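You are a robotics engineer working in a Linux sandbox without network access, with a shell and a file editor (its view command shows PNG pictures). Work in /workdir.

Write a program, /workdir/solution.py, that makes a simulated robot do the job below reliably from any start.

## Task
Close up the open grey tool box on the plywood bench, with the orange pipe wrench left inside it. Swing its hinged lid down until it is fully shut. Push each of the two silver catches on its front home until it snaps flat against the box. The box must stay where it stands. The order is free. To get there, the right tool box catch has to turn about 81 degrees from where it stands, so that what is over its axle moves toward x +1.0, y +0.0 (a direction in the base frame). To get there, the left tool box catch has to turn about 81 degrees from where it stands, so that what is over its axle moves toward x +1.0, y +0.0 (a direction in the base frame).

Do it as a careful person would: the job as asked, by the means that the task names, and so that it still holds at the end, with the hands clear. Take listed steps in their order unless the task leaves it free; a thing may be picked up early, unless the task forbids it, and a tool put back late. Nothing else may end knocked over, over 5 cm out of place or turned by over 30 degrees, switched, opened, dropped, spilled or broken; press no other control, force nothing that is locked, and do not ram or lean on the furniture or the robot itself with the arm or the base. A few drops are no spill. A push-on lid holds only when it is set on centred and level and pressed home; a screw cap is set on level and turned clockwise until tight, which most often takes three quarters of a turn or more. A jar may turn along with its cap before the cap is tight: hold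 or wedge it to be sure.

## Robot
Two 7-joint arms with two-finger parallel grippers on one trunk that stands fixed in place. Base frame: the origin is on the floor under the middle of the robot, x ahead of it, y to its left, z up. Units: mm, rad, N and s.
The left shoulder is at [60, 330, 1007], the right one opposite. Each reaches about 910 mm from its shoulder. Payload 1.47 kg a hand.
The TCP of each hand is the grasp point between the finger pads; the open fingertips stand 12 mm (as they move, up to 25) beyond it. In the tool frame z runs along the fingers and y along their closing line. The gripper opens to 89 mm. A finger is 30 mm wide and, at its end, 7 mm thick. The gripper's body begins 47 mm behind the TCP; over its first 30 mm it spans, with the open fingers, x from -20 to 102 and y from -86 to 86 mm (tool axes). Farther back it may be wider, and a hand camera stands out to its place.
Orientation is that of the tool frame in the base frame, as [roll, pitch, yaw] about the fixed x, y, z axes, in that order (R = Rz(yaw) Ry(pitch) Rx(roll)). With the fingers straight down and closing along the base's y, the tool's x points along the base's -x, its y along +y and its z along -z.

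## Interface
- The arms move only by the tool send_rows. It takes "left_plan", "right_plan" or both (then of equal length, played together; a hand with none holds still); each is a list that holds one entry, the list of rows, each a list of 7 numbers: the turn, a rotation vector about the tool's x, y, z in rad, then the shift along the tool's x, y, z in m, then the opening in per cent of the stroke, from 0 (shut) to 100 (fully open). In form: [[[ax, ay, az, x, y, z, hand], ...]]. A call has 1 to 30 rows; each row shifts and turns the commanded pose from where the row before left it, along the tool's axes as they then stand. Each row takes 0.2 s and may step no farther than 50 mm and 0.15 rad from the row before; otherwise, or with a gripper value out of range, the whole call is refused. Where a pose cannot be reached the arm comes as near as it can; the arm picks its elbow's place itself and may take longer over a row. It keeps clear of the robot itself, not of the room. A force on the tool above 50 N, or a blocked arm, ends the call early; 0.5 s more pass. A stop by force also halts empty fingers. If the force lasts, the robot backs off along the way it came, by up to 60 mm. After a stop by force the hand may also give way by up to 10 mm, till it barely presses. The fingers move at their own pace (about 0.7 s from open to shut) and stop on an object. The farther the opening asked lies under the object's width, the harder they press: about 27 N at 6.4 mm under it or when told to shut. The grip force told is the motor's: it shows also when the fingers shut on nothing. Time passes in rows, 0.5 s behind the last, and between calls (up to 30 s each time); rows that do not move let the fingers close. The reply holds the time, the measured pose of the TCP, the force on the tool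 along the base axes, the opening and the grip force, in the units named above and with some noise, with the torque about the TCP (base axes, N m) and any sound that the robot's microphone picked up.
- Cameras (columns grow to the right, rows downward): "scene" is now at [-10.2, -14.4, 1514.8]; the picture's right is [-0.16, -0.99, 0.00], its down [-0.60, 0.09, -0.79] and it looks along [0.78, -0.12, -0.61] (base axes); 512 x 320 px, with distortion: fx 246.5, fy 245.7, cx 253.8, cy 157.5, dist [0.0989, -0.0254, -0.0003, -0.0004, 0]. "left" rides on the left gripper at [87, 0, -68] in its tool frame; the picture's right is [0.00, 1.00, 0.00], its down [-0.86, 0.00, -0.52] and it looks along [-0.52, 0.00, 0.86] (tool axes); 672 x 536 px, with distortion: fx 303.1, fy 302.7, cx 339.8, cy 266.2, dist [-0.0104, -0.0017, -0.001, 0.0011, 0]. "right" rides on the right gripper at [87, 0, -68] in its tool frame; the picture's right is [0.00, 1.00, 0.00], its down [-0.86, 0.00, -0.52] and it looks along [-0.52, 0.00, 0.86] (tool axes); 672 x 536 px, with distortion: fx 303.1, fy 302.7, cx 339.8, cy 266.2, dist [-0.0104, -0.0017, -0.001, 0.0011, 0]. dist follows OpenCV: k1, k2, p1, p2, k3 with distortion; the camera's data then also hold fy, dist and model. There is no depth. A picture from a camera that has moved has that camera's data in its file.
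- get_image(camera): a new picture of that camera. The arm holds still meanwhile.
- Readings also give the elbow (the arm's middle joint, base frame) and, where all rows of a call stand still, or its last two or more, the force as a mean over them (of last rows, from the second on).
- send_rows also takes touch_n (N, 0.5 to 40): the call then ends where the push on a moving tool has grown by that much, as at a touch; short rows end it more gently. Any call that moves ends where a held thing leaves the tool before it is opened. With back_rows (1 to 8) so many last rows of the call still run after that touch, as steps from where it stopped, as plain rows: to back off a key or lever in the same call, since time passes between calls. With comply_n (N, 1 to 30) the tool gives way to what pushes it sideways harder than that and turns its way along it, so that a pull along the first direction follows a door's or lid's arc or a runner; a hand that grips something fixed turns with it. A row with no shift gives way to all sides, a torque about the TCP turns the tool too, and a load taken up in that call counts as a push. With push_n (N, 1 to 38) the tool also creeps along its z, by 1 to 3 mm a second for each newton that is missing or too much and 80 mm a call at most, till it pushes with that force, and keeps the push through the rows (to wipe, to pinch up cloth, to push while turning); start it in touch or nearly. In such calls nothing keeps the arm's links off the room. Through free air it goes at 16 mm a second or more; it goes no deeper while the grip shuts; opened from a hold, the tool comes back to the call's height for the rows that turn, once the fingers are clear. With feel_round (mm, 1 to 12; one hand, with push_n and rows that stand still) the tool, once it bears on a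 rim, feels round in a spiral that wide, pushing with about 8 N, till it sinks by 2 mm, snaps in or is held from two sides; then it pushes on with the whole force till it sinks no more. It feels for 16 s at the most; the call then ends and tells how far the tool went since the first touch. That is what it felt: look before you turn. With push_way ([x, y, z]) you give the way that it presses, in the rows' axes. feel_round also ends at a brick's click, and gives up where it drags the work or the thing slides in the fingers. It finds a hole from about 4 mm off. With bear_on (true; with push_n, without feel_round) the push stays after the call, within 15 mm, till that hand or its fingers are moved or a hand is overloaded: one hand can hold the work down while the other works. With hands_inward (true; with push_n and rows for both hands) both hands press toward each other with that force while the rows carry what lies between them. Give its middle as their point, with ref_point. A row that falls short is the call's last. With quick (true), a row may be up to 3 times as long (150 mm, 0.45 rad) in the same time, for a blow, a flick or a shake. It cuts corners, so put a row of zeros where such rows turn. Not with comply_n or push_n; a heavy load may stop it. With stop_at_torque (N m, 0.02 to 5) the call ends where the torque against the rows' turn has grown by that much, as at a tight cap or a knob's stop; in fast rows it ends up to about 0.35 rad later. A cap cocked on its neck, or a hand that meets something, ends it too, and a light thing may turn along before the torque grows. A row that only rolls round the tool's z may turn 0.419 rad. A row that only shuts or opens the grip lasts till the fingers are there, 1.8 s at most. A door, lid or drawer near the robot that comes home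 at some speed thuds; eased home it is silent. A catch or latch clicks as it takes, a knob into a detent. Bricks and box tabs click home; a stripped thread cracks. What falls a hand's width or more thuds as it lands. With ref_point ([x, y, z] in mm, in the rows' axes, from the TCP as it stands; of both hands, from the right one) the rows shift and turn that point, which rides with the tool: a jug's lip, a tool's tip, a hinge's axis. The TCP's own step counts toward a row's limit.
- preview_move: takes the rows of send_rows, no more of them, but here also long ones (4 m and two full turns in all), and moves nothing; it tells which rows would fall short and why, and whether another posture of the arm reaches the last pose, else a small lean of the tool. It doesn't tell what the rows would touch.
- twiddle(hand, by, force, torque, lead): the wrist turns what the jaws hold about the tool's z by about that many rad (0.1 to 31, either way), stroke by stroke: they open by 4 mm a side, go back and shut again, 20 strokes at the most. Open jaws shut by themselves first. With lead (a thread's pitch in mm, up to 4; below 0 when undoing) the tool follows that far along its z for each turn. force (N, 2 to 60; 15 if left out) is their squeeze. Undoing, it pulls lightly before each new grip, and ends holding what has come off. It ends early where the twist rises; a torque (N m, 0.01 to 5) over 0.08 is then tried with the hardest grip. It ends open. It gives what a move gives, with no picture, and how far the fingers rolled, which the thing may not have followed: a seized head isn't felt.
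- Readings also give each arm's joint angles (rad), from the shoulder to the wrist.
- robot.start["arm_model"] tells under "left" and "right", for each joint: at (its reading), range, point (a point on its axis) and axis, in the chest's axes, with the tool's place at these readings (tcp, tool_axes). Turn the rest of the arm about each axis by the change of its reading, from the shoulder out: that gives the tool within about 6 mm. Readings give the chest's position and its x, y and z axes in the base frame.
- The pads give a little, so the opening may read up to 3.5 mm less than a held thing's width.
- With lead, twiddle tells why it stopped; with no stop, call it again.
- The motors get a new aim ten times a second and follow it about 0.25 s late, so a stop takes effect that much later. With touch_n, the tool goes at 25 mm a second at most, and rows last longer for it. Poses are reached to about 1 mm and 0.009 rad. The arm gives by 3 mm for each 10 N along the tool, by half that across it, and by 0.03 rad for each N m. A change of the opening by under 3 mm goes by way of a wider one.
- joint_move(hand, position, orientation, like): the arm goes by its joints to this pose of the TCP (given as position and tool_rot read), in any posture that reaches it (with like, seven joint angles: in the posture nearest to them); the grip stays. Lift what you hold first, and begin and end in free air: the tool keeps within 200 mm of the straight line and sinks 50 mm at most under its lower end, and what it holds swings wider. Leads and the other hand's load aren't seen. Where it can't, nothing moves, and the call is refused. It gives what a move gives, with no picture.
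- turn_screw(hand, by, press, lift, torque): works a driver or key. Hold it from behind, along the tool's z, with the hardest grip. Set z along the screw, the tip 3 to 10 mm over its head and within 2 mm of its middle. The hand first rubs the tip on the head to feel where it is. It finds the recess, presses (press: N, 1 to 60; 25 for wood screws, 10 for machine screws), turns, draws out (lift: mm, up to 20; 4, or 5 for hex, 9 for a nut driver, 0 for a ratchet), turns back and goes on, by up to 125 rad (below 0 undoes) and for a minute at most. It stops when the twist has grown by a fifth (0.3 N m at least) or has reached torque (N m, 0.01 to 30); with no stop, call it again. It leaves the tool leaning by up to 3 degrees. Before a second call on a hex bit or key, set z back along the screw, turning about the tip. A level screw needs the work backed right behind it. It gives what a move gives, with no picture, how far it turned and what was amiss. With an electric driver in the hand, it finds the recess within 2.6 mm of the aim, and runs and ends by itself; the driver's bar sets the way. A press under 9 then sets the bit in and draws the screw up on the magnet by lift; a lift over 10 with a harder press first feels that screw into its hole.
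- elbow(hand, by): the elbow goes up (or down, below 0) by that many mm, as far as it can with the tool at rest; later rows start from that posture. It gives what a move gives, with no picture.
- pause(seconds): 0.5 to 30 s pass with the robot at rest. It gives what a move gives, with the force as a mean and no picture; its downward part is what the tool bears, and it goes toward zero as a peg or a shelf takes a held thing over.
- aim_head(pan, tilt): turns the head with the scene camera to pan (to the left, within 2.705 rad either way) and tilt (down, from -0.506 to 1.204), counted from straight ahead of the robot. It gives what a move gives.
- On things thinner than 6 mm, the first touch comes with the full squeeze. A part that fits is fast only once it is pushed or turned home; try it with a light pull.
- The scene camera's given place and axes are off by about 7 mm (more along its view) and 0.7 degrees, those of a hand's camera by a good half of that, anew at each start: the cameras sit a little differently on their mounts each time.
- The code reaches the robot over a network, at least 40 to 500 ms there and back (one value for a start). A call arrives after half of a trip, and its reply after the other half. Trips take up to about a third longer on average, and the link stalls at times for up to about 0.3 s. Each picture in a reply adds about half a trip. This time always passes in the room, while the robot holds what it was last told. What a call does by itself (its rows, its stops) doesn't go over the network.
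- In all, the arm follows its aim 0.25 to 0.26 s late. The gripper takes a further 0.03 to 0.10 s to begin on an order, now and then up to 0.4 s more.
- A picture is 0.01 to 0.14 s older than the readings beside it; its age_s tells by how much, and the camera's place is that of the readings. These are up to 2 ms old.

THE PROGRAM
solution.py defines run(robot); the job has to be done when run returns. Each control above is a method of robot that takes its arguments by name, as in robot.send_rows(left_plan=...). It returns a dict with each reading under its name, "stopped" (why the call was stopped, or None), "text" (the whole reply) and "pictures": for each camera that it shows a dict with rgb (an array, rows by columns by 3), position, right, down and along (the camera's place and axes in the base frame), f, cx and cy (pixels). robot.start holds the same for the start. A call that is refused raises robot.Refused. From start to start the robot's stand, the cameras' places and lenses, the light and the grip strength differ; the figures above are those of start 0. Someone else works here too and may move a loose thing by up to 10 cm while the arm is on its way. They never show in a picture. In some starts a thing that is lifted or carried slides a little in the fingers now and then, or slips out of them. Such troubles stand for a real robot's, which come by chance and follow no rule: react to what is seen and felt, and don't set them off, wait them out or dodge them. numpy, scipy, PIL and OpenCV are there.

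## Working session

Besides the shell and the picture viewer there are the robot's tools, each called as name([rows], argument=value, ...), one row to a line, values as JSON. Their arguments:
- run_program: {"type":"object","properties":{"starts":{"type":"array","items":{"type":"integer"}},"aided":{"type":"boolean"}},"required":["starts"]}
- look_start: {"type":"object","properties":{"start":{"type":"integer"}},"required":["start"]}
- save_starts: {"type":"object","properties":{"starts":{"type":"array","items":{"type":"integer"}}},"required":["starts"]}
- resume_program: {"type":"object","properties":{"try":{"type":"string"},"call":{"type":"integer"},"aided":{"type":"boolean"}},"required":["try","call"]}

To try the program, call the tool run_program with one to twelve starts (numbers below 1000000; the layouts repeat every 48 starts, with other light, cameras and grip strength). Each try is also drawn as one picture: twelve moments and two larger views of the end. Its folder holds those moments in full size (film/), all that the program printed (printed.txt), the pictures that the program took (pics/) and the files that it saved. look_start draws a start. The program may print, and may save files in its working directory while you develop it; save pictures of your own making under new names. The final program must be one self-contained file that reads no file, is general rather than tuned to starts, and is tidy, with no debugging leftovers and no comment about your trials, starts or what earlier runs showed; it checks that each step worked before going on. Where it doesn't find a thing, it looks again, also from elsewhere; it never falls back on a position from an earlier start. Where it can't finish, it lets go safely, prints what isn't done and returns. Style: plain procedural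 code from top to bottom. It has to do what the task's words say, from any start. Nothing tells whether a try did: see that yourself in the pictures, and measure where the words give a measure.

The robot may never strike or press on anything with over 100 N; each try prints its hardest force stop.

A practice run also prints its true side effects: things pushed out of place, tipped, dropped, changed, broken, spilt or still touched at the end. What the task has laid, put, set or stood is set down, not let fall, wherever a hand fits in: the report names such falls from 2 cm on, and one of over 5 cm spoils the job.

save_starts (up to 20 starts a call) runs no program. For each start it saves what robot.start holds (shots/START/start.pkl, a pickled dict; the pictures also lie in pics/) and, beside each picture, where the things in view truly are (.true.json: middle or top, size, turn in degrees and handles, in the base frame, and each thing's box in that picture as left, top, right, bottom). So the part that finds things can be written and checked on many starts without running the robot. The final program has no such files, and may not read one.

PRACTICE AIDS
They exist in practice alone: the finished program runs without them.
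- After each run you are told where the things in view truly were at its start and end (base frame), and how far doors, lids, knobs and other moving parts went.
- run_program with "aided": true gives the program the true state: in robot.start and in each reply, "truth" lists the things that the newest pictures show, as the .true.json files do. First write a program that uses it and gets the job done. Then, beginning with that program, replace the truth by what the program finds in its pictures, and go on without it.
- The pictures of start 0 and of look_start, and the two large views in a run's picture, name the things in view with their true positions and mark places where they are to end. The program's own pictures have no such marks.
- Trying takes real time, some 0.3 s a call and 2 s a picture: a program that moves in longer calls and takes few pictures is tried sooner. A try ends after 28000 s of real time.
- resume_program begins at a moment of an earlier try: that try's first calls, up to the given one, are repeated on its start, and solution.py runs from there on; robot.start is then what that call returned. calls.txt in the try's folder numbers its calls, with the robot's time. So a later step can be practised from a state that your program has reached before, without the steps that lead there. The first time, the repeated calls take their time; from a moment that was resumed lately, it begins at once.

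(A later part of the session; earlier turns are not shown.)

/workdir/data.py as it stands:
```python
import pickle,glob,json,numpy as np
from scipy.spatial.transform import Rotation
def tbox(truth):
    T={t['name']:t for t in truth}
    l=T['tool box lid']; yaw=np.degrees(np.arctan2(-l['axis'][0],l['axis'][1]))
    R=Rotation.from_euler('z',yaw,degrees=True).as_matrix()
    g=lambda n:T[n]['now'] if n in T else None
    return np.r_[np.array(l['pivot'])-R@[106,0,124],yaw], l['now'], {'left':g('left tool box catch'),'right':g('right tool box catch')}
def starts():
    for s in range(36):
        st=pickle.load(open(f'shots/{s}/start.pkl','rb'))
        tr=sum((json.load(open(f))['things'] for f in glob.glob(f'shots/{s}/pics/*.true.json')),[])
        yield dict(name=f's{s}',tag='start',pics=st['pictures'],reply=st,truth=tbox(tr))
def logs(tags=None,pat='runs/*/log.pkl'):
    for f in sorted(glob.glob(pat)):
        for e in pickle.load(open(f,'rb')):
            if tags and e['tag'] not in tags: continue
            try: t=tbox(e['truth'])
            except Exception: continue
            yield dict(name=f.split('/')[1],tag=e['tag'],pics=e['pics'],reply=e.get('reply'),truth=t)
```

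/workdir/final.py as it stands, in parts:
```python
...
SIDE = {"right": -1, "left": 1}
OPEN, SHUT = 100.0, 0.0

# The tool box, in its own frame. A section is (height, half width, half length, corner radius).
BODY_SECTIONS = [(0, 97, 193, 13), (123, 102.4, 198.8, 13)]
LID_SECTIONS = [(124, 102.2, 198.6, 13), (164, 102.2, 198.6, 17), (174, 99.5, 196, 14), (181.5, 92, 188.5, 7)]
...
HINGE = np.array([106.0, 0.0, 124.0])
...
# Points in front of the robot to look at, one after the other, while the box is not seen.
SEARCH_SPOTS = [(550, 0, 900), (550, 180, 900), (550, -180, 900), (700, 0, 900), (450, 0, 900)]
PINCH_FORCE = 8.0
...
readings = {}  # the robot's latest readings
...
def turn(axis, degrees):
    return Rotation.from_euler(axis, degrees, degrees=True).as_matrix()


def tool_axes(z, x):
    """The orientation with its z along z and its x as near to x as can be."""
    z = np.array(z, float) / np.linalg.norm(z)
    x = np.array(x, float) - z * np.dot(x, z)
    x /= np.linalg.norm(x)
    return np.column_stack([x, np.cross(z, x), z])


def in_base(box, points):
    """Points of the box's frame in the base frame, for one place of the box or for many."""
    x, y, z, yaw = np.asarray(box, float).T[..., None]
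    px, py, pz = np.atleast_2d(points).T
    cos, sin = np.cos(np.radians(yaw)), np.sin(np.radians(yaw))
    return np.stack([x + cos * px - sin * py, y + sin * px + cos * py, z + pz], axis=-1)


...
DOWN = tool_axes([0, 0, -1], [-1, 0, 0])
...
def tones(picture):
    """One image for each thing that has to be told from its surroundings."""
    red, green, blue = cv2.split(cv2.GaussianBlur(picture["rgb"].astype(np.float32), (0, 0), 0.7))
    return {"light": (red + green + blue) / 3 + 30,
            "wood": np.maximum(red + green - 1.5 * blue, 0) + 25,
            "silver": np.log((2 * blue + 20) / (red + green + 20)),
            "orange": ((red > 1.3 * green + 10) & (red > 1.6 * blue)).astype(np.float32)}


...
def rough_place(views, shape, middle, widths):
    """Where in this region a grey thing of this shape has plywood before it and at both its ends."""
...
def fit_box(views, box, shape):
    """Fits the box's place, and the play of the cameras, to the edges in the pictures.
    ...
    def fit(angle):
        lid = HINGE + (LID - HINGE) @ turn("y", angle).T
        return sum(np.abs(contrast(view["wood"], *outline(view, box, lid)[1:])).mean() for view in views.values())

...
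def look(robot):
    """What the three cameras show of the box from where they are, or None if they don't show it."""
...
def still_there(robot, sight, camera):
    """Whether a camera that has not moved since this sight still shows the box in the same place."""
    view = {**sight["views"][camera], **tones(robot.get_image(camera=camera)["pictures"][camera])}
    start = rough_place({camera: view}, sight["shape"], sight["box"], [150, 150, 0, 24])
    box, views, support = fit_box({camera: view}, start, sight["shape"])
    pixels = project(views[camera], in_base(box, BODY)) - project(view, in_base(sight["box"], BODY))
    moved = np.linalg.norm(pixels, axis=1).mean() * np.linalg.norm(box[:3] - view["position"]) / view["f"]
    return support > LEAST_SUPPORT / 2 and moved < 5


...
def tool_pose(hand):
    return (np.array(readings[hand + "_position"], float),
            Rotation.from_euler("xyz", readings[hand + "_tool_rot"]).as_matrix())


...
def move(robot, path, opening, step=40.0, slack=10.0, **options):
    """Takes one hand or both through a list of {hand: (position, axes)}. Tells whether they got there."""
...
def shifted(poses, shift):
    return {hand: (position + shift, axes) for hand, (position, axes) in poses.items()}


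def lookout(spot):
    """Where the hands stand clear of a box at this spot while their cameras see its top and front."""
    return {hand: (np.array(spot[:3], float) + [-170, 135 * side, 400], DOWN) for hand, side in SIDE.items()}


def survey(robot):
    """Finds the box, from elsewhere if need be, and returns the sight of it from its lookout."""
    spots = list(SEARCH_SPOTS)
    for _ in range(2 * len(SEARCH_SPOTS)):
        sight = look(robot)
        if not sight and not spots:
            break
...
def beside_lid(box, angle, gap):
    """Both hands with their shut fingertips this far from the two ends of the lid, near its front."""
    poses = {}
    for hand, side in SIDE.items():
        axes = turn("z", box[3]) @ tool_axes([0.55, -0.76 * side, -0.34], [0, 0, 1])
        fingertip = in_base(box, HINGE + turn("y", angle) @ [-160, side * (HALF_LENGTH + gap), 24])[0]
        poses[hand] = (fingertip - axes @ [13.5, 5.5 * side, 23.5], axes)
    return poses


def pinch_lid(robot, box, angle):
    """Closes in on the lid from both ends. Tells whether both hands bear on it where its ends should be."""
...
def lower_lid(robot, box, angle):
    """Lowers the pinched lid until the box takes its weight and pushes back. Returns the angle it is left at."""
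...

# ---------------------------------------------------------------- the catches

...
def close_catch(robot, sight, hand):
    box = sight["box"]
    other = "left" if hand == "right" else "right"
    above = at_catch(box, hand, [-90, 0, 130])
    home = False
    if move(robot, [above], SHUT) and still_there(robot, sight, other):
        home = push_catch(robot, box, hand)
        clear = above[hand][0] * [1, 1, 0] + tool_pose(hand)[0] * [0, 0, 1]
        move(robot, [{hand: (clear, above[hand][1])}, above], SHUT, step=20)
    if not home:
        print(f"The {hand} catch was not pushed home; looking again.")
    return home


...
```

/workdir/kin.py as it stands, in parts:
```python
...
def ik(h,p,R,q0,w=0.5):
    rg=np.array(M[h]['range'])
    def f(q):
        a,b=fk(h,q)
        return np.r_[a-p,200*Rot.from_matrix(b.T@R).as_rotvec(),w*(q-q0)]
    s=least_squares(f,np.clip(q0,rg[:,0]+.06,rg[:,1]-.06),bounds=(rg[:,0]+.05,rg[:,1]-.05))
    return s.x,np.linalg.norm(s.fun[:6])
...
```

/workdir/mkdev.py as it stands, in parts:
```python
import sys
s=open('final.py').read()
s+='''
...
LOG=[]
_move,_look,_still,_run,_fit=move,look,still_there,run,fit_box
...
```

View /workdir/m.png

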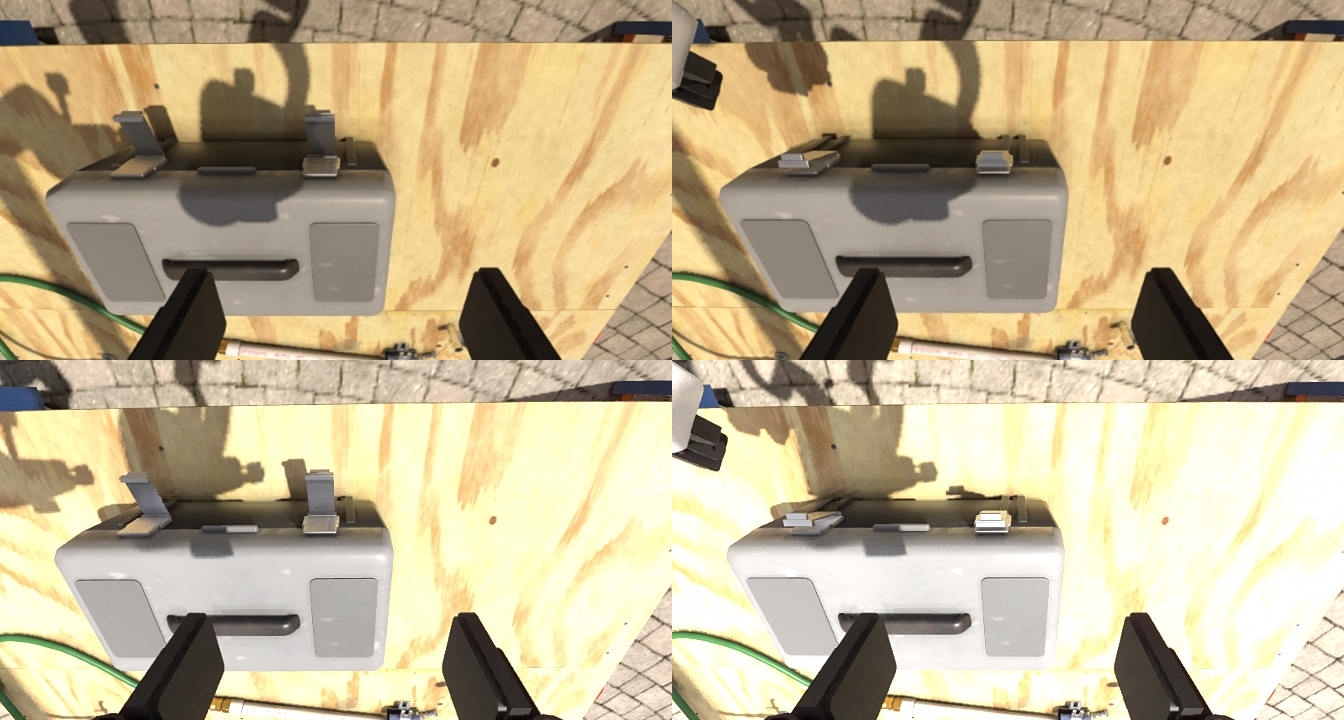

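```bash
cd /workdir && python - <<'EOF'
s=open('final.py').read()
s=s.replace('''    return {"light": (red + green + blue) / 3 + 30,
            "wood": np.maximum(red + green - 1.5 * blue, 0) + 25,''','''    burnt_out = np.clip(np.minimum(red, green) - 240, 0, 15)  # sunlit plywood can lose its colour
    return {"light": (red + green + blue) / 3 + 30,
            "wood": np.maximum(red + green - 1.5 * blue, 0) + 5 * burnt_out + 25,''')
s=s.replace('''    start = rough_place({camera: view}, sight["shape"], sight["box"], [150, 150, 0, 24])
    box, views, support = fit_box({camera: view}, start, sight["shape"])
''','''    starts = sight["box"], rough_place({camera: view}, sight["shape"], sight["box"], [150, 150, 0, 24])
    box, views, support = max((fit_box({camera: view}, start, sight["shape"]) for start in starts), key=lambda fit: fit[2])
''')
open('final.py','w').write(s)
EOF
cat > tf3.py <<'EOF'
import sys,time
from data import *
import final as F
from multiprocessing import Pool
class Rb:
    def __init__(s,e,gain): s.e=e; s.g=gain
    def pause(s,seconds): return s.e['reply']
    def get_image(s,camera):
        p=s.e['pics'][camera]; return {'pictures':{camera:{**p,'rgb':np.clip(p['rgb']*s.g[camera],0,255).astype(np.uint8)}}}
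SUP=[]; _f=F.fit_box
def fb(*a):
    r=_f(*a); SUP.append(round(float(r[2]),2)); return r
F.fit_box=fb
def one(a):
    i,e=a; rng=np.random.default_rng(i+int(sys.argv[1])); SUP.clear()
    g={c:rng.choice([.55,.75,1.2,1.4])*rng.normal(1,.04,3) for c in F.MOUNT_PLAY}
    s=F.look(Rb(e,g)); b,la,ca=e['truth']
    tag=f"{e['name']} {e['tag']} {[round(float(x.mean()),1) for x in g.values()]} {SUP}"
    if s is None: return tag+' NONE'
    err=s['box']-b; cs=[(s['catches'][h],ca[h]) for h in F.SIDE]
    bad=abs(err).max()>4 or abs(s['lid']-la)>1.5 or (la<50 and any((x<=F.CATCH_FLAT)!=(t<3) for x,t in cs))
    return tag+f" {err.round(1)} {s['lid']} {np.round(cs).tolist()}" if bad or abs(SUP[0]-SUP[1])<.08 else ''
if __name__=='__main__':
    S=list(starts())[::3]+[e for e in logs(['open','shut','end']) if e['reply'] and 'left_position' in e['reply']]
    R=Pool().map(one,list(enumerate(S))); print(len(R)); print('\n'.join(r for r in R if r))
EOF
export OMP_NUM_THREADS=1 OPENBLAS_NUM_THREADS=1; time python tf3.py 0; python - <<'EOF'
from data import *
import final as F
for e in logs(['over_right'],'runs/012_start[25]*/log.pkl'):
    v={**e['pics']['left'],**F.tones(e['pics']['left'])}; print(e['name'],F.fit_box({'left':v},e['truth'][0],F.SHUT_BOX)[2])
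EOF
```

```text
54
s27 start [0.7, 1.4, 1.1] [0.84, 0.54] [ 4.1  2.8 -1.3  0.3] 105.0 [[71.0, 73.0], [67.0, 73.0]]
s30 start [1.4, 1.4, 0.7] [0.79, 0.57] [ 2.6 -1.7 -4.4  0.1] 105.0 [[68.0, 73.0], [66.0, 73.0]]
012_start22 0.7162790697674418
012_start5 0.6712962962962963
real	3m41.157s
user	7m0.207s
sys	0m1.821s
```

```bash
cd /workdir && python mkdev.py
```

```text
(no output)
```

run_program(starts=[101,19,5], aided=true)

```text
start 101: the program ran to its end; ended at 134 s after 50 calls; force stops 0; side effects: none; picture: runs/014_start101/film.png
truly, at the start (base frame, mm): tool box lid middle [824.0, 60.0, 979.0], turned to 105.0 degrees (shut 0.0, open 105.0); right tool box catch middle [513.0, -52.0, 858.0], turned to 72.7 degrees (shut 0.0, open 110.0); left tool box catch middle [513.0, 172.0, 858.0], turned to 72.7 degrees (shut 0.0, open 110.0)
truly, at the end (base frame, mm): tool box lid middle [647.0, 60.0, 926.0], turned to -0.0 degrees (shut 0.0, open 105.0); right tool box catch middle [539.0, -52.0, 882.0], turned to 0.0 degrees (shut 0.0, open 110.0); left tool box catch middle [539.0, 172.0, 882.0], turned to 0.1 degrees (shut 0.0, open 110.0); tool box middle [650.0, 60.0, 821.0], turned -90.0 degrees
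truly, parts that move: tool box lid turns from 0 (shut) to 105 (open) degrees: 105 at the start, -0 to 105 on the way, -0 at the end; right tool box catch turns from 0 (shut) to 110 (open) degrees: 72.7 at the start, 0 to 73.1 on the way, 0 at the end; left tool box catch turns from 0 (shut) to 110 (open) degrees: 72.7 at the start, 0.1 to 73.2 on the way, 0.1 at the end; red supply valve lever turns from 0 (shut) to 90 (open) degrees: 0 at the start, 0 to 0 on the way, 0 at the end; ratchet square drive turns from 0 (shut) to 360 (open) degrees: -0 at the start, -0 to -0 on the way, -0 at the end; blue bleed cock turns from 0 (shut) to 90 (open) degrees: 0 at the start, 0 to 0 on the way, 0 at the end; pipe repair clamp sprung half turns from 0 (shut) to 60 (open) degrees: 16.4 at the start, 16.4 to 16.4 on the way, 16.4 at the end
Done: the lid is shut on the wrench and both catches lie flat.

start 19: the program ran to its end; ended at 131 s after 49 calls; force stops 0; side effects: none; picture: runs/014_start19/film.png
truly, at the start (base frame, mm): tool box lid middle [724.0, 10.0, 979.0], turned to 105.0 degrees (shut 0.0, open 105.0); right tool box catch middle [413.0, -102.0, 858.0], turned to 72.7 degrees (shut 0.0, open 110.0); left tool box catch middle [413.0, 122.0, 858.0], turned to 72.7 degrees (shut 0.0, open 110.0)
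truly, at the end (base frame, mm): tool box lid middle [547.0, 10.0, 926.0], turned to -0.0 degrees (shut 0.0, open 105.0); right tool box catch middle [440.0, -102.0, 882.0], turned to 0.0 degrees (shut 0.0, open 110.0); left tool box catch middle [440.0, 122.0, 882.0], turned to 0.1 degrees (shut 0.0, open 110.0); tool box middle [550.0, 10.0, 821.0], turned -90.0 degrees
truly, parts that move: tool box lid turns from 0 (shut) to 105 (open) degrees: 105 at the start, -0 to 105 on the way, -0 at the end; right tool box catch turns from 0 (shut) to 110 (open) degrees: 72.7 at the start, 0 to 73.1 on the way, 0 at the end; left tool box catch turns from 0 (shut) to 110 (open) degrees: 72.7 at the start, 0.1 to 73.2 on the way, 0.1 at the end; red supply valve lever turns from 0 (shut) to 90 (open) degrees: 0 at the start, 0 to 0 on the way, 0 at the end; ratchet square drive turns from 0 (shut) to 360 (open) degrees: -0 at the start, -0 to -0 on the way, -0 at the end; blue bleed cock turns from 0 (shut) to 90 (open) degrees: 0 at the start, 0 to 0 on the way, 0 at the end; pipe repair clamp sprung half turns from 0 (shut) to 60 (open) degrees: 16.4 at the start, 16.4 to 16.4 on the way, 16.4 at the end
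Done: the lid is shut on the wrench and both catches lie flat.

start 5: the program ran to its end; ended at 123 s after 48 calls; force stops 0; side effects: none; picture: runs/014_start5/film.png
truly, at the start (base frame, mm): tool box lid middle [824.0, 60.0, 979.0], turned to 105.0 degrees (shut 0.0, open 105.0); right tool box catch middle [513.0, -52.0, 858.0], turned to 72.7 degrees (shut 0.0, open 110.0); left tool box catch middle [513.0, 172.0, 858.0], turned to 72.7 degrees (shut 0.0, open 110.0)
truly, at the end (base frame, mm): tool box lid middle [647.0, 60.0, 926.0], turned to -0.0 degrees (shut 0.0, open 105.0); right tool box catch middle [540.0, -52.0, 882.0], turned to 0.0 degrees (shut 0.0, open 110.0); left tool box catch middle [539.0, 172.0, 882.0], turned to 0.1 degrees (shut 0.0, open 110.0); tool box middle [650.0, 60.0, 821.0], turned -90.0 degrees
truly, parts that move: tool box lid turns from 0 (shut) to 105 (open) degrees: 105 at the start, -0 to 105 on the way, -0 at the end; right tool box catch turns from 0 (shut) to 110 (open) degrees: 72.7 at the start, 0 to 73.1 on the way, 0 at the end; left tool box catch turns from 0 (shut) to 110 (open) degrees: 72.7 at the start, 0.1 to 73.2 on the way, 0.1 at the end; red supply valve lever turns from 0 (shut) to 90 (open) degrees: 0 at the start, 0 to 0 on the way, 0 at the end; ratchet square drive turns from 0 (shut) to 360 (open) degrees: -0 at the start, -0 to -0 on the way, -0 at the end; blue bleed cock turns from 0 (shut) to 90 (open) degrees: 0 at the start, 0 to 0 on the way, 0 at the end; pipe repair clamp sprung half turns from 0 (shut) to 60 (open) degrees: 16.4 at the start, 16.4 to 16.4 on the way, 16.4 at the end
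 51.2 False {'step': 5} r [-3.5  8.4 -5.8] F[0.2, 0.4, -0.6] l [-0.8 -5.8 -4.1] F[-1.4, 0.0, 0.0] [-0.0, 73.1, 73.1, [650.0, 60.0, 821.0]] None None
Done: the lid is shut on the wrench and both catches lie flat.
```

```bash
cd /workdir && sed 's/np.float64//g; s/array//g' runs/014_start19/log.txt | cut -c1-200 | tail -n +6
```

```text
 36.6 True {'step': 10, 'touch_n': 3} r [0.2 1.9 1.5] F[0.5, -0.4, -0.2] l [-0.3  2.2 -1.2] F[0.4, -0.5, 0.5] [105.0, 72.7, 72.7, [550.0, 10.0, 821.0]] None None
 39.0 False {'push_n': 8.0, 'hands_inward': True} r [0.6 8.9 0.1] F[-2.7, -7.9, 0.5] l [  0.  -12.    0.1] F[-2.5, 6.2, -0.6] [105.0, 72.7, 72.7, [550.0, 10.0, 821.0]] None None
 45.7 True {'slack': 20, 'push_n': 8.0, 'hands_inward': True} r [-0.4  0.2 -1.2] F[-1.9, -9.6, -1.0] l [-0.2 -0.3 -0.2] F[0.0, 6.5, -0.5] [6.8, 72.9, 72.9, [550.0, 10.0, 821.0]] None None
 51.6 True {'slack': 20, 'push_n': 8.0, 'hands_inward': True} r [1.8 0.  4.6] F[-1.1, -9.3, 6.0] l [1.5 0.3 3.4] F[-0.6, 4.8, 4.2] [-0.0, 73.0, 73.0, [550.0, 10.0, 821.0]] None None
 53.1 True {'step': 5} r [-2.3  5.4 -2. ] F[-0.1, 0.1, 0.4] l [-1.5 -3.1 -1.8] F[-0.1, -0.1, 1.0] [-0.0, 73.1, 73.1, [550.0, 10.0, 821.0]] None None
 55.1 True {} r [ 2.4 -1.  -3. ] F[-0.1, 0.4, -0.1] l [-0.7  1.5  2.2] F[0.3, -0.5, 0.5] [-0.0, 73.1, 73.1, [550.0, 10.0, 821.0]] None None
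 59.8 True {} r [-0.5  2.5  1.8] F[-0.5, 0.3, -0.8] l [ 1.3 -1.6 -1.7] F[0.5, -0.1, 0.0] [-0.0, 73.1, 73.1, [550.0, 10.0, 821.0]] None None
look [0.52, 0.77] (([5.510e+02, 1.060e+01, 7.601e+02, 2.000e-01]), (0.0), {'right': (71.0), 'left': (67.0)})
 73.1 True {} r [-0.7 -1.4  0.8] F[-1.4, -0.3, -0.7] [-0.0, 73.1, 73.1, [550.0, 10.0, 821.0]] None None
still left True [0.75, 0.75]
 85.3 True {'step': 10, 'touch_n': 4} r [ 1.3 -1.3  0.3] F[0.0, -0.6, -0.4] [-0.0, 13.2, 73.1, [550.0, 10.0, 821.0]] None None
 86.4 True {'step': 1.3, 'touch_n': 2} r [-0.5  1.2  0.2] F[-0.2, 0.0, -1.1] [-0.0, 11.6, 73.2, [550.0, 10.0, 821.0]] None None
 87.5 True {'step': 1.3, 'touch_n': 2} r [ 0.  -0.8 -0.3] F[0.1, -1.2, 0.4] [-0.0, 9.6, 73.2, [550.0, 10.0, 821.0]] None None
 88.6 True {'step': 1.3, 'touch_n': 2} r [-1.   0.3 -0.6] F[-0.6, -0.1, 0.7] [-0.0, 8.8, 73.2, [550.0, 10.0, 821.0]] None None
 89.7 True {'step': 1.3, 'touch_n': 2} r [0.4 1.  0.1] F[0.1, 0.3, -0.8] [-0.0, 0.1, 73.2, [550.0, 10.0, 821.0]] click None
 92.2 True {'step': 20} r [-0.9 -1.7  0.9] F[-0.2, -0.6, 0.0] [-0.0, 0.1, 73.2, [550.0, 10.0, 821.0]] None None
 94.3 True {} r [ 2.8  2.1 -0.1] F[0.3, -0.8, 0.0] l [-0.  -1.2  0.8] F[-0.2, 0.4, -0.7] [-0.0, 0.1, 73.2, [550.0, 10.0, 821.0]] None None
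look [0.53, 0.78] (([5.512e+02, 1.030e+01, 7.606e+02, 2.000e-01]), (0.0), {'right': (1.0), 'left': (67.0)})
106.1 True {} l [0.1 0.2 0.4] F[0.0, -0.6, 0.1] [-0.0, 0.1, 73.2, [550.0, 10.0, 821.0]] None None
still right True [0.71, 0.71]
118.3 True {'step': 10, 'touch_n': 4} l [ 1.2 -0.1 -1.2] F[-0.5, 1.4, -1.3] [-0.0, 0.1, 14.0, [550.0, 10.0, 821.0]] None None
119.5 True {'step': 1.3, 'touch_n': 2} l [-0.2  0.2 -0.8] F[-0.3, -0.4, -0.1] [-0.0, 0.1, 12.5, [550.0, 10.0, 821.0]] None None
120.6 True {'step': 1.3, 'touch_n': 2} l [0.2 0.1 0.3] F[-0.7, -0.9, 0.4] [-0.0, 0.0, 10.1, [550.0, 10.0, 821.0]] None None
121.7 True {'step': 1.3, 'touch_n': 2} l [-0.1  0.1 -0.1] F[-0.4, 0.9, -0.2] [-0.0, 0.0, 8.1, [550.0, 10.0, 821.0]] None None
122.8 True {'step': 1.3, 'touch_n': 2} l [ 0.2 -0.2  0. ] F[0.5, -0.2, 1.1] [-0.0, 0.0, 0.1, [550.0, 10.0, 821.0]] click None
125.3 True {'step': 20} l [ 0.4 -0.9 -0.5] F[-0.1, -1.1, 0.8] [-0.0, 0.0, 0.1, [550.0, 10.0, 821.0]] None None
127.2 True {} r [-0.7  0.5 -0. ] F[0.8, -0.3, 0.6] l [-3.2 -1.4  1.4] F[-0.4, -0.6, -0.6] [-0.0, 0.0, 0.1, [550.0, 10.0, 821.0]] None None
look [0.54, 0.77] (([5.511e+02, 1.050e+01, 7.608e+02, 2.000e-01]), (0.0), {'right': (0.0), 'left': (0.0)})
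```

```bash
cd /workdir && cat > faults.py <<'EOF'
_look2,_still2,_cl,_cc,_run0=look,still_there,close_lid,close_catch,_run
CNT={'look':0,'lid':0,'catch':0,'blind':False,'mode':0}
def look(robot):
    CNT['look']+=1
    if CNT['mode']==0 and CNT['look']<=3: LOG.append('fake none'); return None
    return _look2(robot)
def still_there(robot,sight,camera):
    return True if CNT['blind'] else _still2(robot,sight,camera)
def close_lid(robot,sight):
    F=[([60,-70,0,0],False),([0,35,0,0],True),([-60,0,0,0],True)] if CNT['mode']==0 else []
    d,CNT['blind']=F[CNT['lid']] if CNT['lid']<len(F) else (0,False); CNT['lid']+=1
    return _cl(robot,{**sight,'box':sight['box']+d})
def close_catch(robot,sight,hand):
    F=[([-30,60,0,0],False),([0,40,0,0],True),([25,0,0,0],True),([-25,0,0,0],True)] if CNT['mode']==0 else []
    d,CNT['blind']=F[CNT['catch']] if CNT['catch']<len(F) else (0,False); CNT['catch']+=1
    return _cc(robot,{**sight,'box':sight['box']+d},hand)
def _run(robot):
    readings.update(robot.start)
    l=[t for t in robot.start['truth'] if t['name']=='tool box lid'][0]; c=np.array(l['pivot'])-HINGE
    CNT['mode']={(650,60):0,(600,60):1,(550,10):2,(650,10):3}.get((round(c[0]),round(c[1])),0)
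    P=lambda h,pts,**k:_move(robot,[{h:(c+p,DOWN)} for p in pts],SHUT,**k)
    if CNT['mode']==1:
        P('left',[[-150,280,400],[-50,280,250],[-50,280,100]]); P('left',[[-50,130,100],[-50,280,100]],step=6); P('left',[[-50,280,300]])
    if CNT['mode']==2:
        P('right',[[-150,-280,400],[60,-280,250],[60,-280,100]]); P('right',[[60,-130,100],[60,-280,100]],step=6); P('right',[[60,-280,300],[-150,-200,420]])
    if CNT['mode']==3:
        P('right',[[-170,-175,400],[-170,-175,250],[-170,-175,100]]); P('right',[[-50,-175,100],[-170,-175,100]],step=6); P('right',[[-170,-175,400]])
    if CNT['mode']: _move(robot,[lookout(c+[0,0,80])],OPEN)
    robot.start.update({k:v for k,v in readings.items() if k!='pictures'})
    _run0(robot)
EOF
python mkdev.py faults.py
```

```text
(no output)
```

run_program(starts=[101,11,19,22], aided=true)

```text
start 101: the program ran to its end; ended at 362 s after 134 calls; force stops 0; side effects: none; picture: runs/015_start101/film.png
truly, at the start (base frame, mm): tool box lid middle [824.0, 60.0, 979.0], turned to 105.0 degrees (shut 0.0, open 105.0); right tool box catch middle [513.0, -52.0, 858.0], turned to 72.7 degrees (shut 0.0, open 110.0); left tool box catch middle [513.0, 172.0, 858.0], turned to 72.7 degrees (shut 0.0, open 110.0)
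truly, at the end (base frame, mm): tool box lid middle [647.0, 60.0, 926.0], turned to -0.0 degrees (shut 0.0, open 105.0); right tool box catch middle [540.0, -52.0, 882.0], turned to 0.0 degrees (shut 0.0, open 110.0); left tool box catch middle [540.0, 172.0, 882.0], turned to 0.1 degrees (shut 0.0, open 110.0); tool box middle [650.0, 60.0, 821.0], turned -90.0 degrees
truly, parts that move: tool box lid turns from 0 (shut) to 105 (open) degrees: 105 at the start, -0 to 105 on the way, -0 at the end; right tool box catch turns from 0 (shut) to 110 (open) degrees: 72.7 at the start, 0 to 82.3 on the way, 0 at the end; left tool box catch turns from 0 (shut) to 110 (open) degrees: 72.7 at the start, 0.1 to 73.3 on the way, 0.1 at the end; blue bleed cock turns from 0 (shut) to 90 (open) degrees: 0 at the start, 0 to 0 on the way, 0 at the end; red supply valve lever turns from 0 (shut) to 90 (open) degrees: 0 at the start, 0 to 0 on the way, 0 at the end; ratchet square drive turns from 0 (shut) to 360 (open) degrees: -0 at the start, -0 to -0 on the way, -0 at the end; pipe repair clamp sprung half turns from 0 (shut) to 60 (open) degrees: 16.4 at the start, 16.4 to 16.4 on the way, 16.4 at the end
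  7.0 False {} r [ -1.3 -78.1  -0.1] F[-0.2, -0.4, 0.5] l [  0.2 -72.3   0.5] F[-0.1, 0.4, -0.4] [105.0, 72.7, 72.7] None None
 12.6 False {} r [ 1.3 72.  -0.6] F[-0.2, -0.4, -0.5] l [-1.  78.1 -0.6] F[-0.4, -0.2, 0.3] [105.0, 72.7, 72.7] None None
The box is not where the hands expected it; looking again.
 76.8 False {'step': 10, 'touch_n': 3} r [  0.6 -26.    1. ] F[0.0, -0.9, -0.6] l [-0.8 22.3 -0.4] F[0.2, 0.7, -0.3] [105.0, 72.7, 72.7, [650.0, 60.0, 821.0]] None stopped in row 10 (right hand): the force on the tool changed by as much as was asked; the commanded pose now lies on the row's line, as far along as the tool got
The hands did not get hold of the lid; looking again.
The hands did not get hold of the lid; looking again.
The right catch was not pushed home; looking again.
The left catch was not pushed home; looking again.
246.1 False {'step': 10, 'touch_n': 4} r [-63.8  -0.  -33.6] F[-4.2, 0.0, 1.1] [-0.0, 82.1, 73.1, [650.0, 60.0, 821.0]] None stopped in row 14 (right hand): the force on the tool changed by as much as was asked; the commanded pose now lies on the row's line, as far along as the tool got
The right catch was not pushed home; looking again.
The left catch was not pushed home; looking again.
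Done: the lid is shut on the wrench and both catches lie flat.

start 11: the program ran to its end; ended at 170 s after 53 calls; force stops 0; side effects: tool box was pushed out of place; picture: runs/015_start11/film.png
truly, at the start (base frame, mm): tool box lid middle [774.0, 60.0, 979.0], turned to 105.0 degrees (shut 0.0, open 105.0); right tool box catch middle [463.0, -52.0, 858.0], turned to 72.7 degrees (shut 0.0, open 110.0); left tool box catch middle [463.0, 172.0, 858.0], turned to 72.7 degrees (shut 0.0, open 110.0)
truly, at the end (base frame, mm): tool box lid middle [613.0, -21.0, 926.0], turned to -0.0 degrees (shut 0.0, open 105.0); right tool box catch middle [515.0, -141.0, 882.0], turned to 0.0 degrees (shut 0.0, open 110.0); left tool box catch middle [497.0, 82.0, 882.0], turned to 0.1 degrees (shut 0.0, open 110.0); tool box middle [617.0, -21.0, 821.0], turned -85.0 degrees
truly, parts that move: tool box lid turns from 0 (shut) to 105 (open) degrees: 105 at the start, -0 to 105 on the way, -0 at the end; right tool box catch turns from 0 (shut) to 110 (open) degrees: 72.7 at the start, 0 to 73.2 on the way, 0 at the end; left tool box catch turns from 0 (shut) to 110 (open) degrees: 72.7 at the start, 0.1 to 73.4 on the way, 0.1 at the end; blue bleed cock turns from 0 (shut) to 90 (open) degrees: 0 at the start, 0 to 0 on the way, 0 at the end; ratchet square drive turns from 0 (shut) to 360 (open) degrees: -0 at the start, -0 to -0 on the way, -0 at the end; pipe repair clamp sprung half turns from 0 (shut) to 60 (open) degrees: 16.4 at the start, 16.4 to 16.4 on the way, 16.4 at the end; wrench sliding jaw slides from 0 (shut) to 22 (open) mm: 20.5 at the start, 20.5 to 20.5 on the way, 20.5 at the end
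Done: the lid is shut on the wrench and both catches lie flat.

start 19: the program ran to its end; ended at 154 s after 53 calls; force stops 0; side effects: tool box was pushed out of place; picture: runs/015_start19/film.png
truly, at the start (base frame, mm): tool box lid middle [724.0, 10.0, 979.0], turned to 105.0 degrees (shut 0.0, open 105.0); right tool box catch middle [413.0, -102.0, 858.0], turned to 72.7 degrees (shut 0.0, open 110.0); left tool box catch middle [413.0, 122.0, 858.0], turned to 72.7 degrees (shut 0.0, open 110.0)
truly, at the end (base frame, mm): tool box lid middle [542.0, 88.0, 926.0], turned to -0.0 degrees (shut 0.0, open 105.0); right tool box catch middle [439.0, -28.0, 882.0], turned to 0.0 degrees (shut 0.0, open 110.0); left tool box catch middle [431.0, 196.0, 882.0], turned to 0.1 degrees (shut 0.0, open 110.0); tool box middle [546.0, 88.0, 821.0], turned -88.0 degrees
truly, parts that move: tool box lid turns from 0 (shut) to 105 (open) degrees: 105 at the start, -0 to 105 on the way, -0 at the end; right tool box catch turns from 0 (shut) to 110 (open) degrees: 72.7 at the start, 0 to 73.1 on the way, 0 at the end; left tool box catch turns from 0 (shut) to 110 (open) degrees: 72.7 at the start, 0.1 to 73.3 on the way, 0.1 at the end; red supply valve lever turns from 0 (shut) to 90 (open) degrees: 0 at the start, 0 to 0 on the way, 0 at the end; blue bleed cock turns from 0 (shut) to 90 (open) degrees: 0 at the start, 0 to 0 on the way, 0 at the end; ratchet square drive turns from 0 (shut) to 360 (open) degrees: -0 at the start, -0 to -0 on the way, -0 at the end; hose connector release collar slides from 0 (shut) to 4 (open) mm: -0 at the start, -0 to -0 on the way, -0 at the end
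Done: the lid is shut on the wrench and both catches lie flat.

start 22: the program ran to its end; ended at 143 s after 47 calls; force stops 0; side effects: none; picture: runs/015_start22/film.png
truly, at the start (base frame, mm): tool box lid middle [824.0, 10.0, 979.0], turned to 105.0 degrees (shut 0.0, open 105.0); right tool box catch middle [513.0, -102.0, 858.0], turned to 72.7 degrees (shut 0.0, open 110.0); left tool box catch middle [513.0, 122.0, 858.0], turned to 72.7 degrees (shut 0.0, open 110.0)
truly, at the end (base frame, mm): tool box lid middle [863.0, 42.0, 979.0], turned to 105.0 degrees (shut 0.0, open 105.0); right tool box catch middle [574.0, -120.0, 858.0], turned to 72.8 degrees (shut 0.0, open 110.0); left tool box catch middle [537.0, 101.0, 858.0], turned to 72.8 degrees (shut 0.0, open 110.0); tool box middle [691.0, 13.0, 821.0], turned -81.0 degrees; pipe wrench middle [691.0, 13.0, 779.0], turned -81.0 degrees
truly, parts that move: tool box lid turns from 0 (shut) to 105 (open) degrees: 105 at the start, 105 to 105 on the way, 105 at the end; right tool box catch turns from 0 (shut) to 110 (open) degrees: 72.7 at the start, 72.7 to 72.8 on the way, 72.8 at the end; left tool box catch turns from 0 (shut) to 110 (open) degrees: 72.7 at the start, 72.7 to 72.8 on the way, 72.8 at the end; red supply valve lever turns from 0 (shut) to 90 (open) degrees: 0 at the start, 0 to 0 on the way, 0 at the end; blue bleed cock turns from 0 (shut) to 90 (open) degrees: 0 at the start, 0 to 0 on the way, 0 at the end; ratchet square drive turns from 0 (shut) to 360 (open) degrees: -0 at the start, -0 to -0 on the way, -0 at the end; pipe repair clamp sprung half turns from 0 (shut) to 60 (open) degrees: 16.4 at the start, 16.4 to 16.4 on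 the way, 16.4 at the end
 48.6 False {} r [-53.   -0.   39.7] F[0.1, 0.1, 0.2] l [-28.5   0.9  21.5] F[0.3, -0.4, 0.2] [105.0, 72.8, 72.8, [691.0, 13.0, 821.0]] None None
The box is not where the hands expected it; looking again.
 53.2 False {} r [ 90.6 -18.6 -72.3] F[0.6, 0.6, -1.3] l [129.7   9.9 -99.9] F[-0.2, -0.3, -0.2] [105.0, 72.8, 72.8] None None
 75.7 False {} r [-50.9  -0.1  38.8] F[-0.9, -1.0, 0.3] l [-30.2   0.8  23.1] F[-0.3, -0.2, -0.5] [105.0, 72.8, 72.8, [691.0, 13.0, 821.0]] None None
The box is not where the hands expected it; looking again.
 79.5 False {} r [ 91.3 -19.2 -72.2] F[0.7, -1.2, -0.5] l [130.3  11.3 -98.2] F[0.6, 0.8, -0.4] [105.0, 72.8, 72.8] None None
 86.0 False {} r [13.5 -1.2  9. ] F[0.0, -0.1, -0.5] l [ 0.6 -2.1 -1.7] F[-0.4, 0.7, -0.5] [105.0, 72.8, 72.8, [691.0, 13.0, 821.0]] None None
104.5 False {} r [-47.    8.4  61.6] F[-0.9, 0.2, 0.5] l [-28.5  -0.6  22.4] F[-0.3, 1.2, -0.4] [105.0, 72.8, 72.8, [691.0, 13.0, 821.0]] None None
The box is not where the hands expected it; looking again.
108.1 False {} r [ 97.1  -5.8 -52.5] F[-0.4, -0.4, 0.1] l [130.3  10.8 -97.6] F[-0.5, 1.8, 0.5] [105.0, 72.8, 72.8] None None
113.6 False {} r [ 31.9 -13.9  -6.4] F[1.0, 0.0, -0.3] l [13.8  8.8 -5. ] F[-0.6, 0.8, -0.3] [105.0, 72.8, 72.8, [691.0, 13.0, 821.0]] None None
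131.7 False {} r [-49.   -0.6  37.9] F[0.2, -0.8, -0.2] l [-29.2   2.6  21.9] F[-0.8, -0.1, 0.2] [105.0, 72.8, 72.8, [691.0, 13.0, 821.0]] None None
The box is not where the hands expected it; looking again.
134.3 False {} r [ 94.1 -14.6 -73.8] F[-0.9, 0.7, 0.6] l [130.2   9.4 -99.1] F[0.6, -0.4, 0.3] [105.0, 72.8, 72.8] None None
139.3 False {} r [ 25.8 -12.3  -7.5] F[-0.1, -0.3, -0.2] l [12.5  8.9 -5.6] F[0.1, -0.9, 0.0] [105.0, 72.8, 72.8, [691.0, 13.0, 821.0]] None None
Not done: the lid is not shut and latched.
```

```bash
cd /workdir && cat kin.py; grep -n "send_rows" runs/015_start22/calls.txt | sed -n 7,9p | cut -c1-400
```

```text
import numpy as np, pickle
from scipy.spatial.transform import Rotation as Rot
from scipy.optimize import least_squares
from lib import frame
S=pickle.load(open('/workdir/shots/0/start.pkl','rb'))
M=S['arm_model']
def rod(a,t):
    K=np.array([[0,-a[2],a[1]],[a[2],0,-a[0]],[-a[1],a[0],0]])
    return np.eye(3)+np.sin(t)*K+(1-np.cos(t))*K@K
def fk(h,q,pts=False):
    m=M[h]; R=np.eye(3); t=np.zeros(3); P=[]
    for i in range(7):
        a=np.array(m['axis'][i]); a=a/np.linalg.norm(a); p=np.array(m['point'][i])
        P.append(R@p+t+[0,0,1007])
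        Ri=rod(a,q[i]-m['at'][i])
        t=t+R@(p-Ri@p); R=R@Ri
    p=R@np.array(m['tcp'])+t+[0,0,1007]; Rt=R@np.array(m['tool_axes']).T
    return (p,Rt,P) if pts else (p,Rt)
def ik(h,p,R,q0,w=0.5):
    rg=np.array(M[h]['range'])
    def f(q):
        a,b=fk(h,q)
        return np.r_[a-p,200*Rot.from_matrix(b.T@R).as_rotvec(),w*(q-q0)]
    s=least_squares(f,np.clip(q0,rg[:,0]+.06,rg[:,1]-.06),bounds=(rg[:,0]+.05,rg[:,1]-.05))
    return s.x,np.linalg.norm(s.fun[:6])
if __name__=='__main__':
    np.set_printoptions(precision=2,suppress=True,linewidth=150)
    print(fk('right',[1.653, -2.019, -0.934, 2.674, -1.258, 1.733, -3.06],True))
    print(fk('right',np.zeros(7),True))
    print(fk('left',np.zeros(7),True))
    for h in M: print(M[h]['range'])
16:16 48.6 s send_rows
17:17 52.1 s send_rows
18:18 53.2 s send_rows
```

```bash
cd /workdir && cat > t6.py <<'EOF'
from kin import *
import final as F
np.set_printoptions(precision=2,suppress=True,linewidth=170)
def pose(box,h,angle,gap,z,x):
    s=F.SIDE[h]; A=F.turn('z',box[3])@F.tool_axes([z[0],z[1]*s,z[2]],[x[0],x[1]*s,x[2]])
    tip=F.in_base(box,F.HINGE+F.turn('y',angle)@[-160,s*(F.HALF_LENGTH+gap),24])[0]
    return tip-A@[13.5,5.5*s,23.5],A
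Q0={'left':np.array([0.15,0.948,-0.916,1.173,1.937,1.559,-1.819]),'right':np.array([0.096,0.674,-0.332,1.353,1.6,1.108,-1.883])}
for name,z in (('now',[.55,-.76,-.34]),('b',[.7,-.66,-.25]),('c',[.8,-.55,-.2]),('d',[.87,-.45,-.15])):
    print(name,z)
    for cx in (450,550,650,700,750):
        row=[]
        for cy,yaw in ((-90,0),(10,0),(160,0),(10,9)):
            worst=0; q5=9
            for h in F.SIDE:
                q=Q0[h]
                for a,g in ((105,110),(105,0),(55,0),(0,0),(0,40)):
                    q,e=ik(h,*pose(np.array([cx,cy,760,yaw]),h,a,g,z,[0,0,1]),q); worst=max(worst,e); q5=min(q5,q[3])
            row.append('%4.0f(q4 %.2f)'%(worst,q5))
        print('  ',cx,*row)
EOF
export OMP_NUM_THREADS=1 OPENBLAS_NUM_THREADS=1; time python t6.py
```

```text
now [0.55, -0.76, -0.34]
   450    0(q4 1.97)    0(q4 2.12)    0(q4 1.79)    4(q4 1.87)
   550    0(q4 1.59)    0(q4 1.75)    0(q4 1.41)    0(q4 1.42)
   650    0(q4 1.04)    0(q4 1.25)    0(q4 0.69)    0(q4 0.38)
   700  150(q4 -0.00)    0(q4 0.84)  131(q4 -0.00)  123(q4 -0.00)
   750  145(q4 -0.00)  139(q4 -0.00)  104(q4 -0.00)   93(q4 -0.00)
b [0.7, -0.66, -0.25]
   450    0(q4 2.17)    0(q4 2.29)    1(q4 2.01)   29(q4 2.06)
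   550    0(q4 1.82)    0(q4 1.95)    0(q4 1.68)    0(q4 1.66)
   650    0(q4 1.37)    0(q4 1.52)    0(q4 1.20)    0(q4 1.08)
   700    0(q4 1.04)    0(q4 1.23)    0(q4 0.78)  155(q4 -0.00)
   750  153(q4 -0.00)    0(q4 0.78)  135(q4 -0.00)  125(q4 -0.00)
c [0.8, -0.55, -0.2]
   450   12(q4 2.29)   16(q4 2.39)   14(q4 2.17)   50(q4 2.18)
   550    0(q4 1.96)    0(q4 2.05)    8(q4 1.85)    0(q4 1.80)
   650    0(q4 1.54)    0(q4 1.63)    0(q4 1.43)    0(q4 1.29)
   700    0(q4 1.27)    0(q4 1.38)    0(q4 1.13)    0(q4 0.91)
   750    0(q4 0.88)    0(q4 1.04)    0(q4 0.54)  151(q4 -0.00)
d [0.87, -0.45, -0.15]
   450   28(q4 2.34)   33(q4 2.43)    1(q4 2.25)   17(q4 2.26)
   550   10(q4 2.01)    0(q4 2.08)   20(q4 1.88)    9(q4 1.88)
   650    0(q4 1.62)    0(q4 1.67)   17(q4 1.44)    0(q4 1.41)
   700    0(q4 1.36)    0(q4 1.42)   10(q4 1.14)    0(q4 1.08)
   750    0(q4 1.02)    0(q4 1.10)    3(q4 0.70)  171(q4 -0.00)
real	3m29.923s
user	3m25.328s
sys	0m0.231s
```

```bash
cd /workdir && python - <<'EOF'
s=open('final.py').read()
s=s.replace('''    """Where the hands stand clear of a box at this spot while their cameras see its top and front."""
    return {hand: (np.array(spot[:3], float) + [-170, 135 * side, 400], DOWN) for hand, side in SIDE.items()}
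''','''    """Where the hands stand clear of a box at this spot while their cameras see its top and front."""
    poses = {}
    for hand, side in SIDE.items():
        shoulder = SHOULDER * [1, side, 1]
        offset = np.array(spot[:3], float) + [-170, 135 * side, 400] - shoulder
        radius = np.sqrt(max(ARM_LENGTH ** 2 - (offset[2] + HAND_LENGTH) ** 2, 250 ** 2))
        offset[:2] *= min(1.0, radius / np.linalg.norm(offset[:2]))
        poses[hand] = (shoulder + offset, DOWN)
    return poses
''')
s=s.replace('''OPEN, SHUT = 100.0, 0.0
''','''OPEN, SHUT = 100.0, 0.0
SHOULDER = np.array([60.0, 330.0, 1007.0])
ARM_LENGTH, HAND_LENGTH = 620.0, 230.0  # easy reach from shoulder to wrist; from wrist to TCP
''')
s=s.replace("SEARCH_SPOTS = [(550, 0, 900), (550, 180, 900), (550, -180, 900), (700, 0, 900), (450, 0, 900)]","SEARCH_SPOTS = [(550, 0, 850), (550, 150, 850), (550, -150, 850), (700, 0, 850), (450, 0, 850)]")
s=s.replace('''    poses = {}
    for hand, side in SIDE.items():
        axes = turn("z", box[3]) @ tool_axes([0.55, -0.76 * side, -0.34], [0, 0, 1])
''','''    far = np.interp(box[0], [600, 750], [0, 1])  # the fingers point more ahead to reach a far box
    pointing = (1 - far) * np.array([0.55, -0.76, -0.34]) + far * np.array([0.84, -0.5, -0.17])
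    poses = {}
    for hand, side in SIDE.items():
        axes = turn("z", box[3]) @ tool_axes(pointing * [1, side, 1], [0, 0, 1])
''')
a=s.index('def close_lid('); b=s.index('# ---------------------------------------------------------------- the catches')
s=s[:a]+'''def clear_of_lid(box, angle):
    return shifted(beside_lid(box, angle, 110), [-150 * np.sin(np.radians(angle)), 0, 110])


def close_lid(robot, sight):
    box, angle = sight["box"], sight["lid"]
    if not move(robot, [clear_of_lid(box, angle), beside_lid(box, angle, 110)], SHUT, slack=30):
        print("The hands did not get to the ends of the lid.")
    elif not still_there(robot, sight, "scene"):
        print("The box is no longer where it was seen.")
    else:
        if pinch_lid(robot, box, angle):
            angle = lower_lid(robot, box, angle)
        else:
            print("The hands did not get hold of the lid.")
        apart = {hand: (tool_pose(hand)[0] + [0, 25 * side, 0], tool_pose(hand)[1]) for hand, side in SIDE.items()}
        move(robot, [apart], SHUT, step=5)
    move(robot, [clear_of_lid(box, angle)], SHUT)


'''+s[b:]
s=s.replace('print(f"The {hand} catch was not pushed home; looking again.")','print(f"The {hand} catch was not pushed home.")')
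open('final.py','w').write(s)
t=open('faults.py').read()
a=t.index("    CNT['mode']={"); b=t.index("    robot.start.update")
t=t[:a]+'''    CNT['mode']={(650,60):1,(600,60):4,(550,10):2,(650,10):3}.get((round(c[0]),round(c[1])),0)
    LEAN=turn('y',-30)@DOWN
    P=lambda h,pts,A=DOWN,**k:_move(robot,[{h:(c+p,A)} for p in pts],SHUT,**k)
    if CNT['mode']==1:
        P('left',[[-200,0,350],[-150,0,200],[-150,0,60]],LEAN); P('left',[[-25,0,60],[-150,0,60]],LEAN,step=6); P('left',[[-200,100,350]],LEAN)
    if CNT['mode']==2:
        P('right',[[-150,-100,400],[-50,-10,250],[-50,-10,110]]); P('right',[[-150,-10,110],[-110,-10,110]],step=6); P('right',[[-110,-10,300],[-200,-200,420]])
    if CNT['mode']==3:
        P('right',[[-170,-175,400],[-170,-175,250],[-170,-175,100]]); P('right',[[-30,-175,100],[-170,-175,100]],step=6); P('right',[[-170,-175,400]])
    if CNT['mode']==4:
        P('right',[[-150,-280,400],[-40,-280,250],[-40,-280,100]]); P('right',[[-40,-110,100],[-40,-280,100]],step=6); P('right',[[-40,-280,300],[-150,-200,420]])
    if CNT['mode']: _move(robot,[lookout(c+[-70,0,80])],OPEN)
    print('shoved',[t['centre'] for t in robot.get_image(camera='left')['truth'] if t['name']=='tool box'])
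'''+t[b:]
open('faults.py','w').write(t)
EOF
python mkdev.py faults.py
```

```text
(no output)
```

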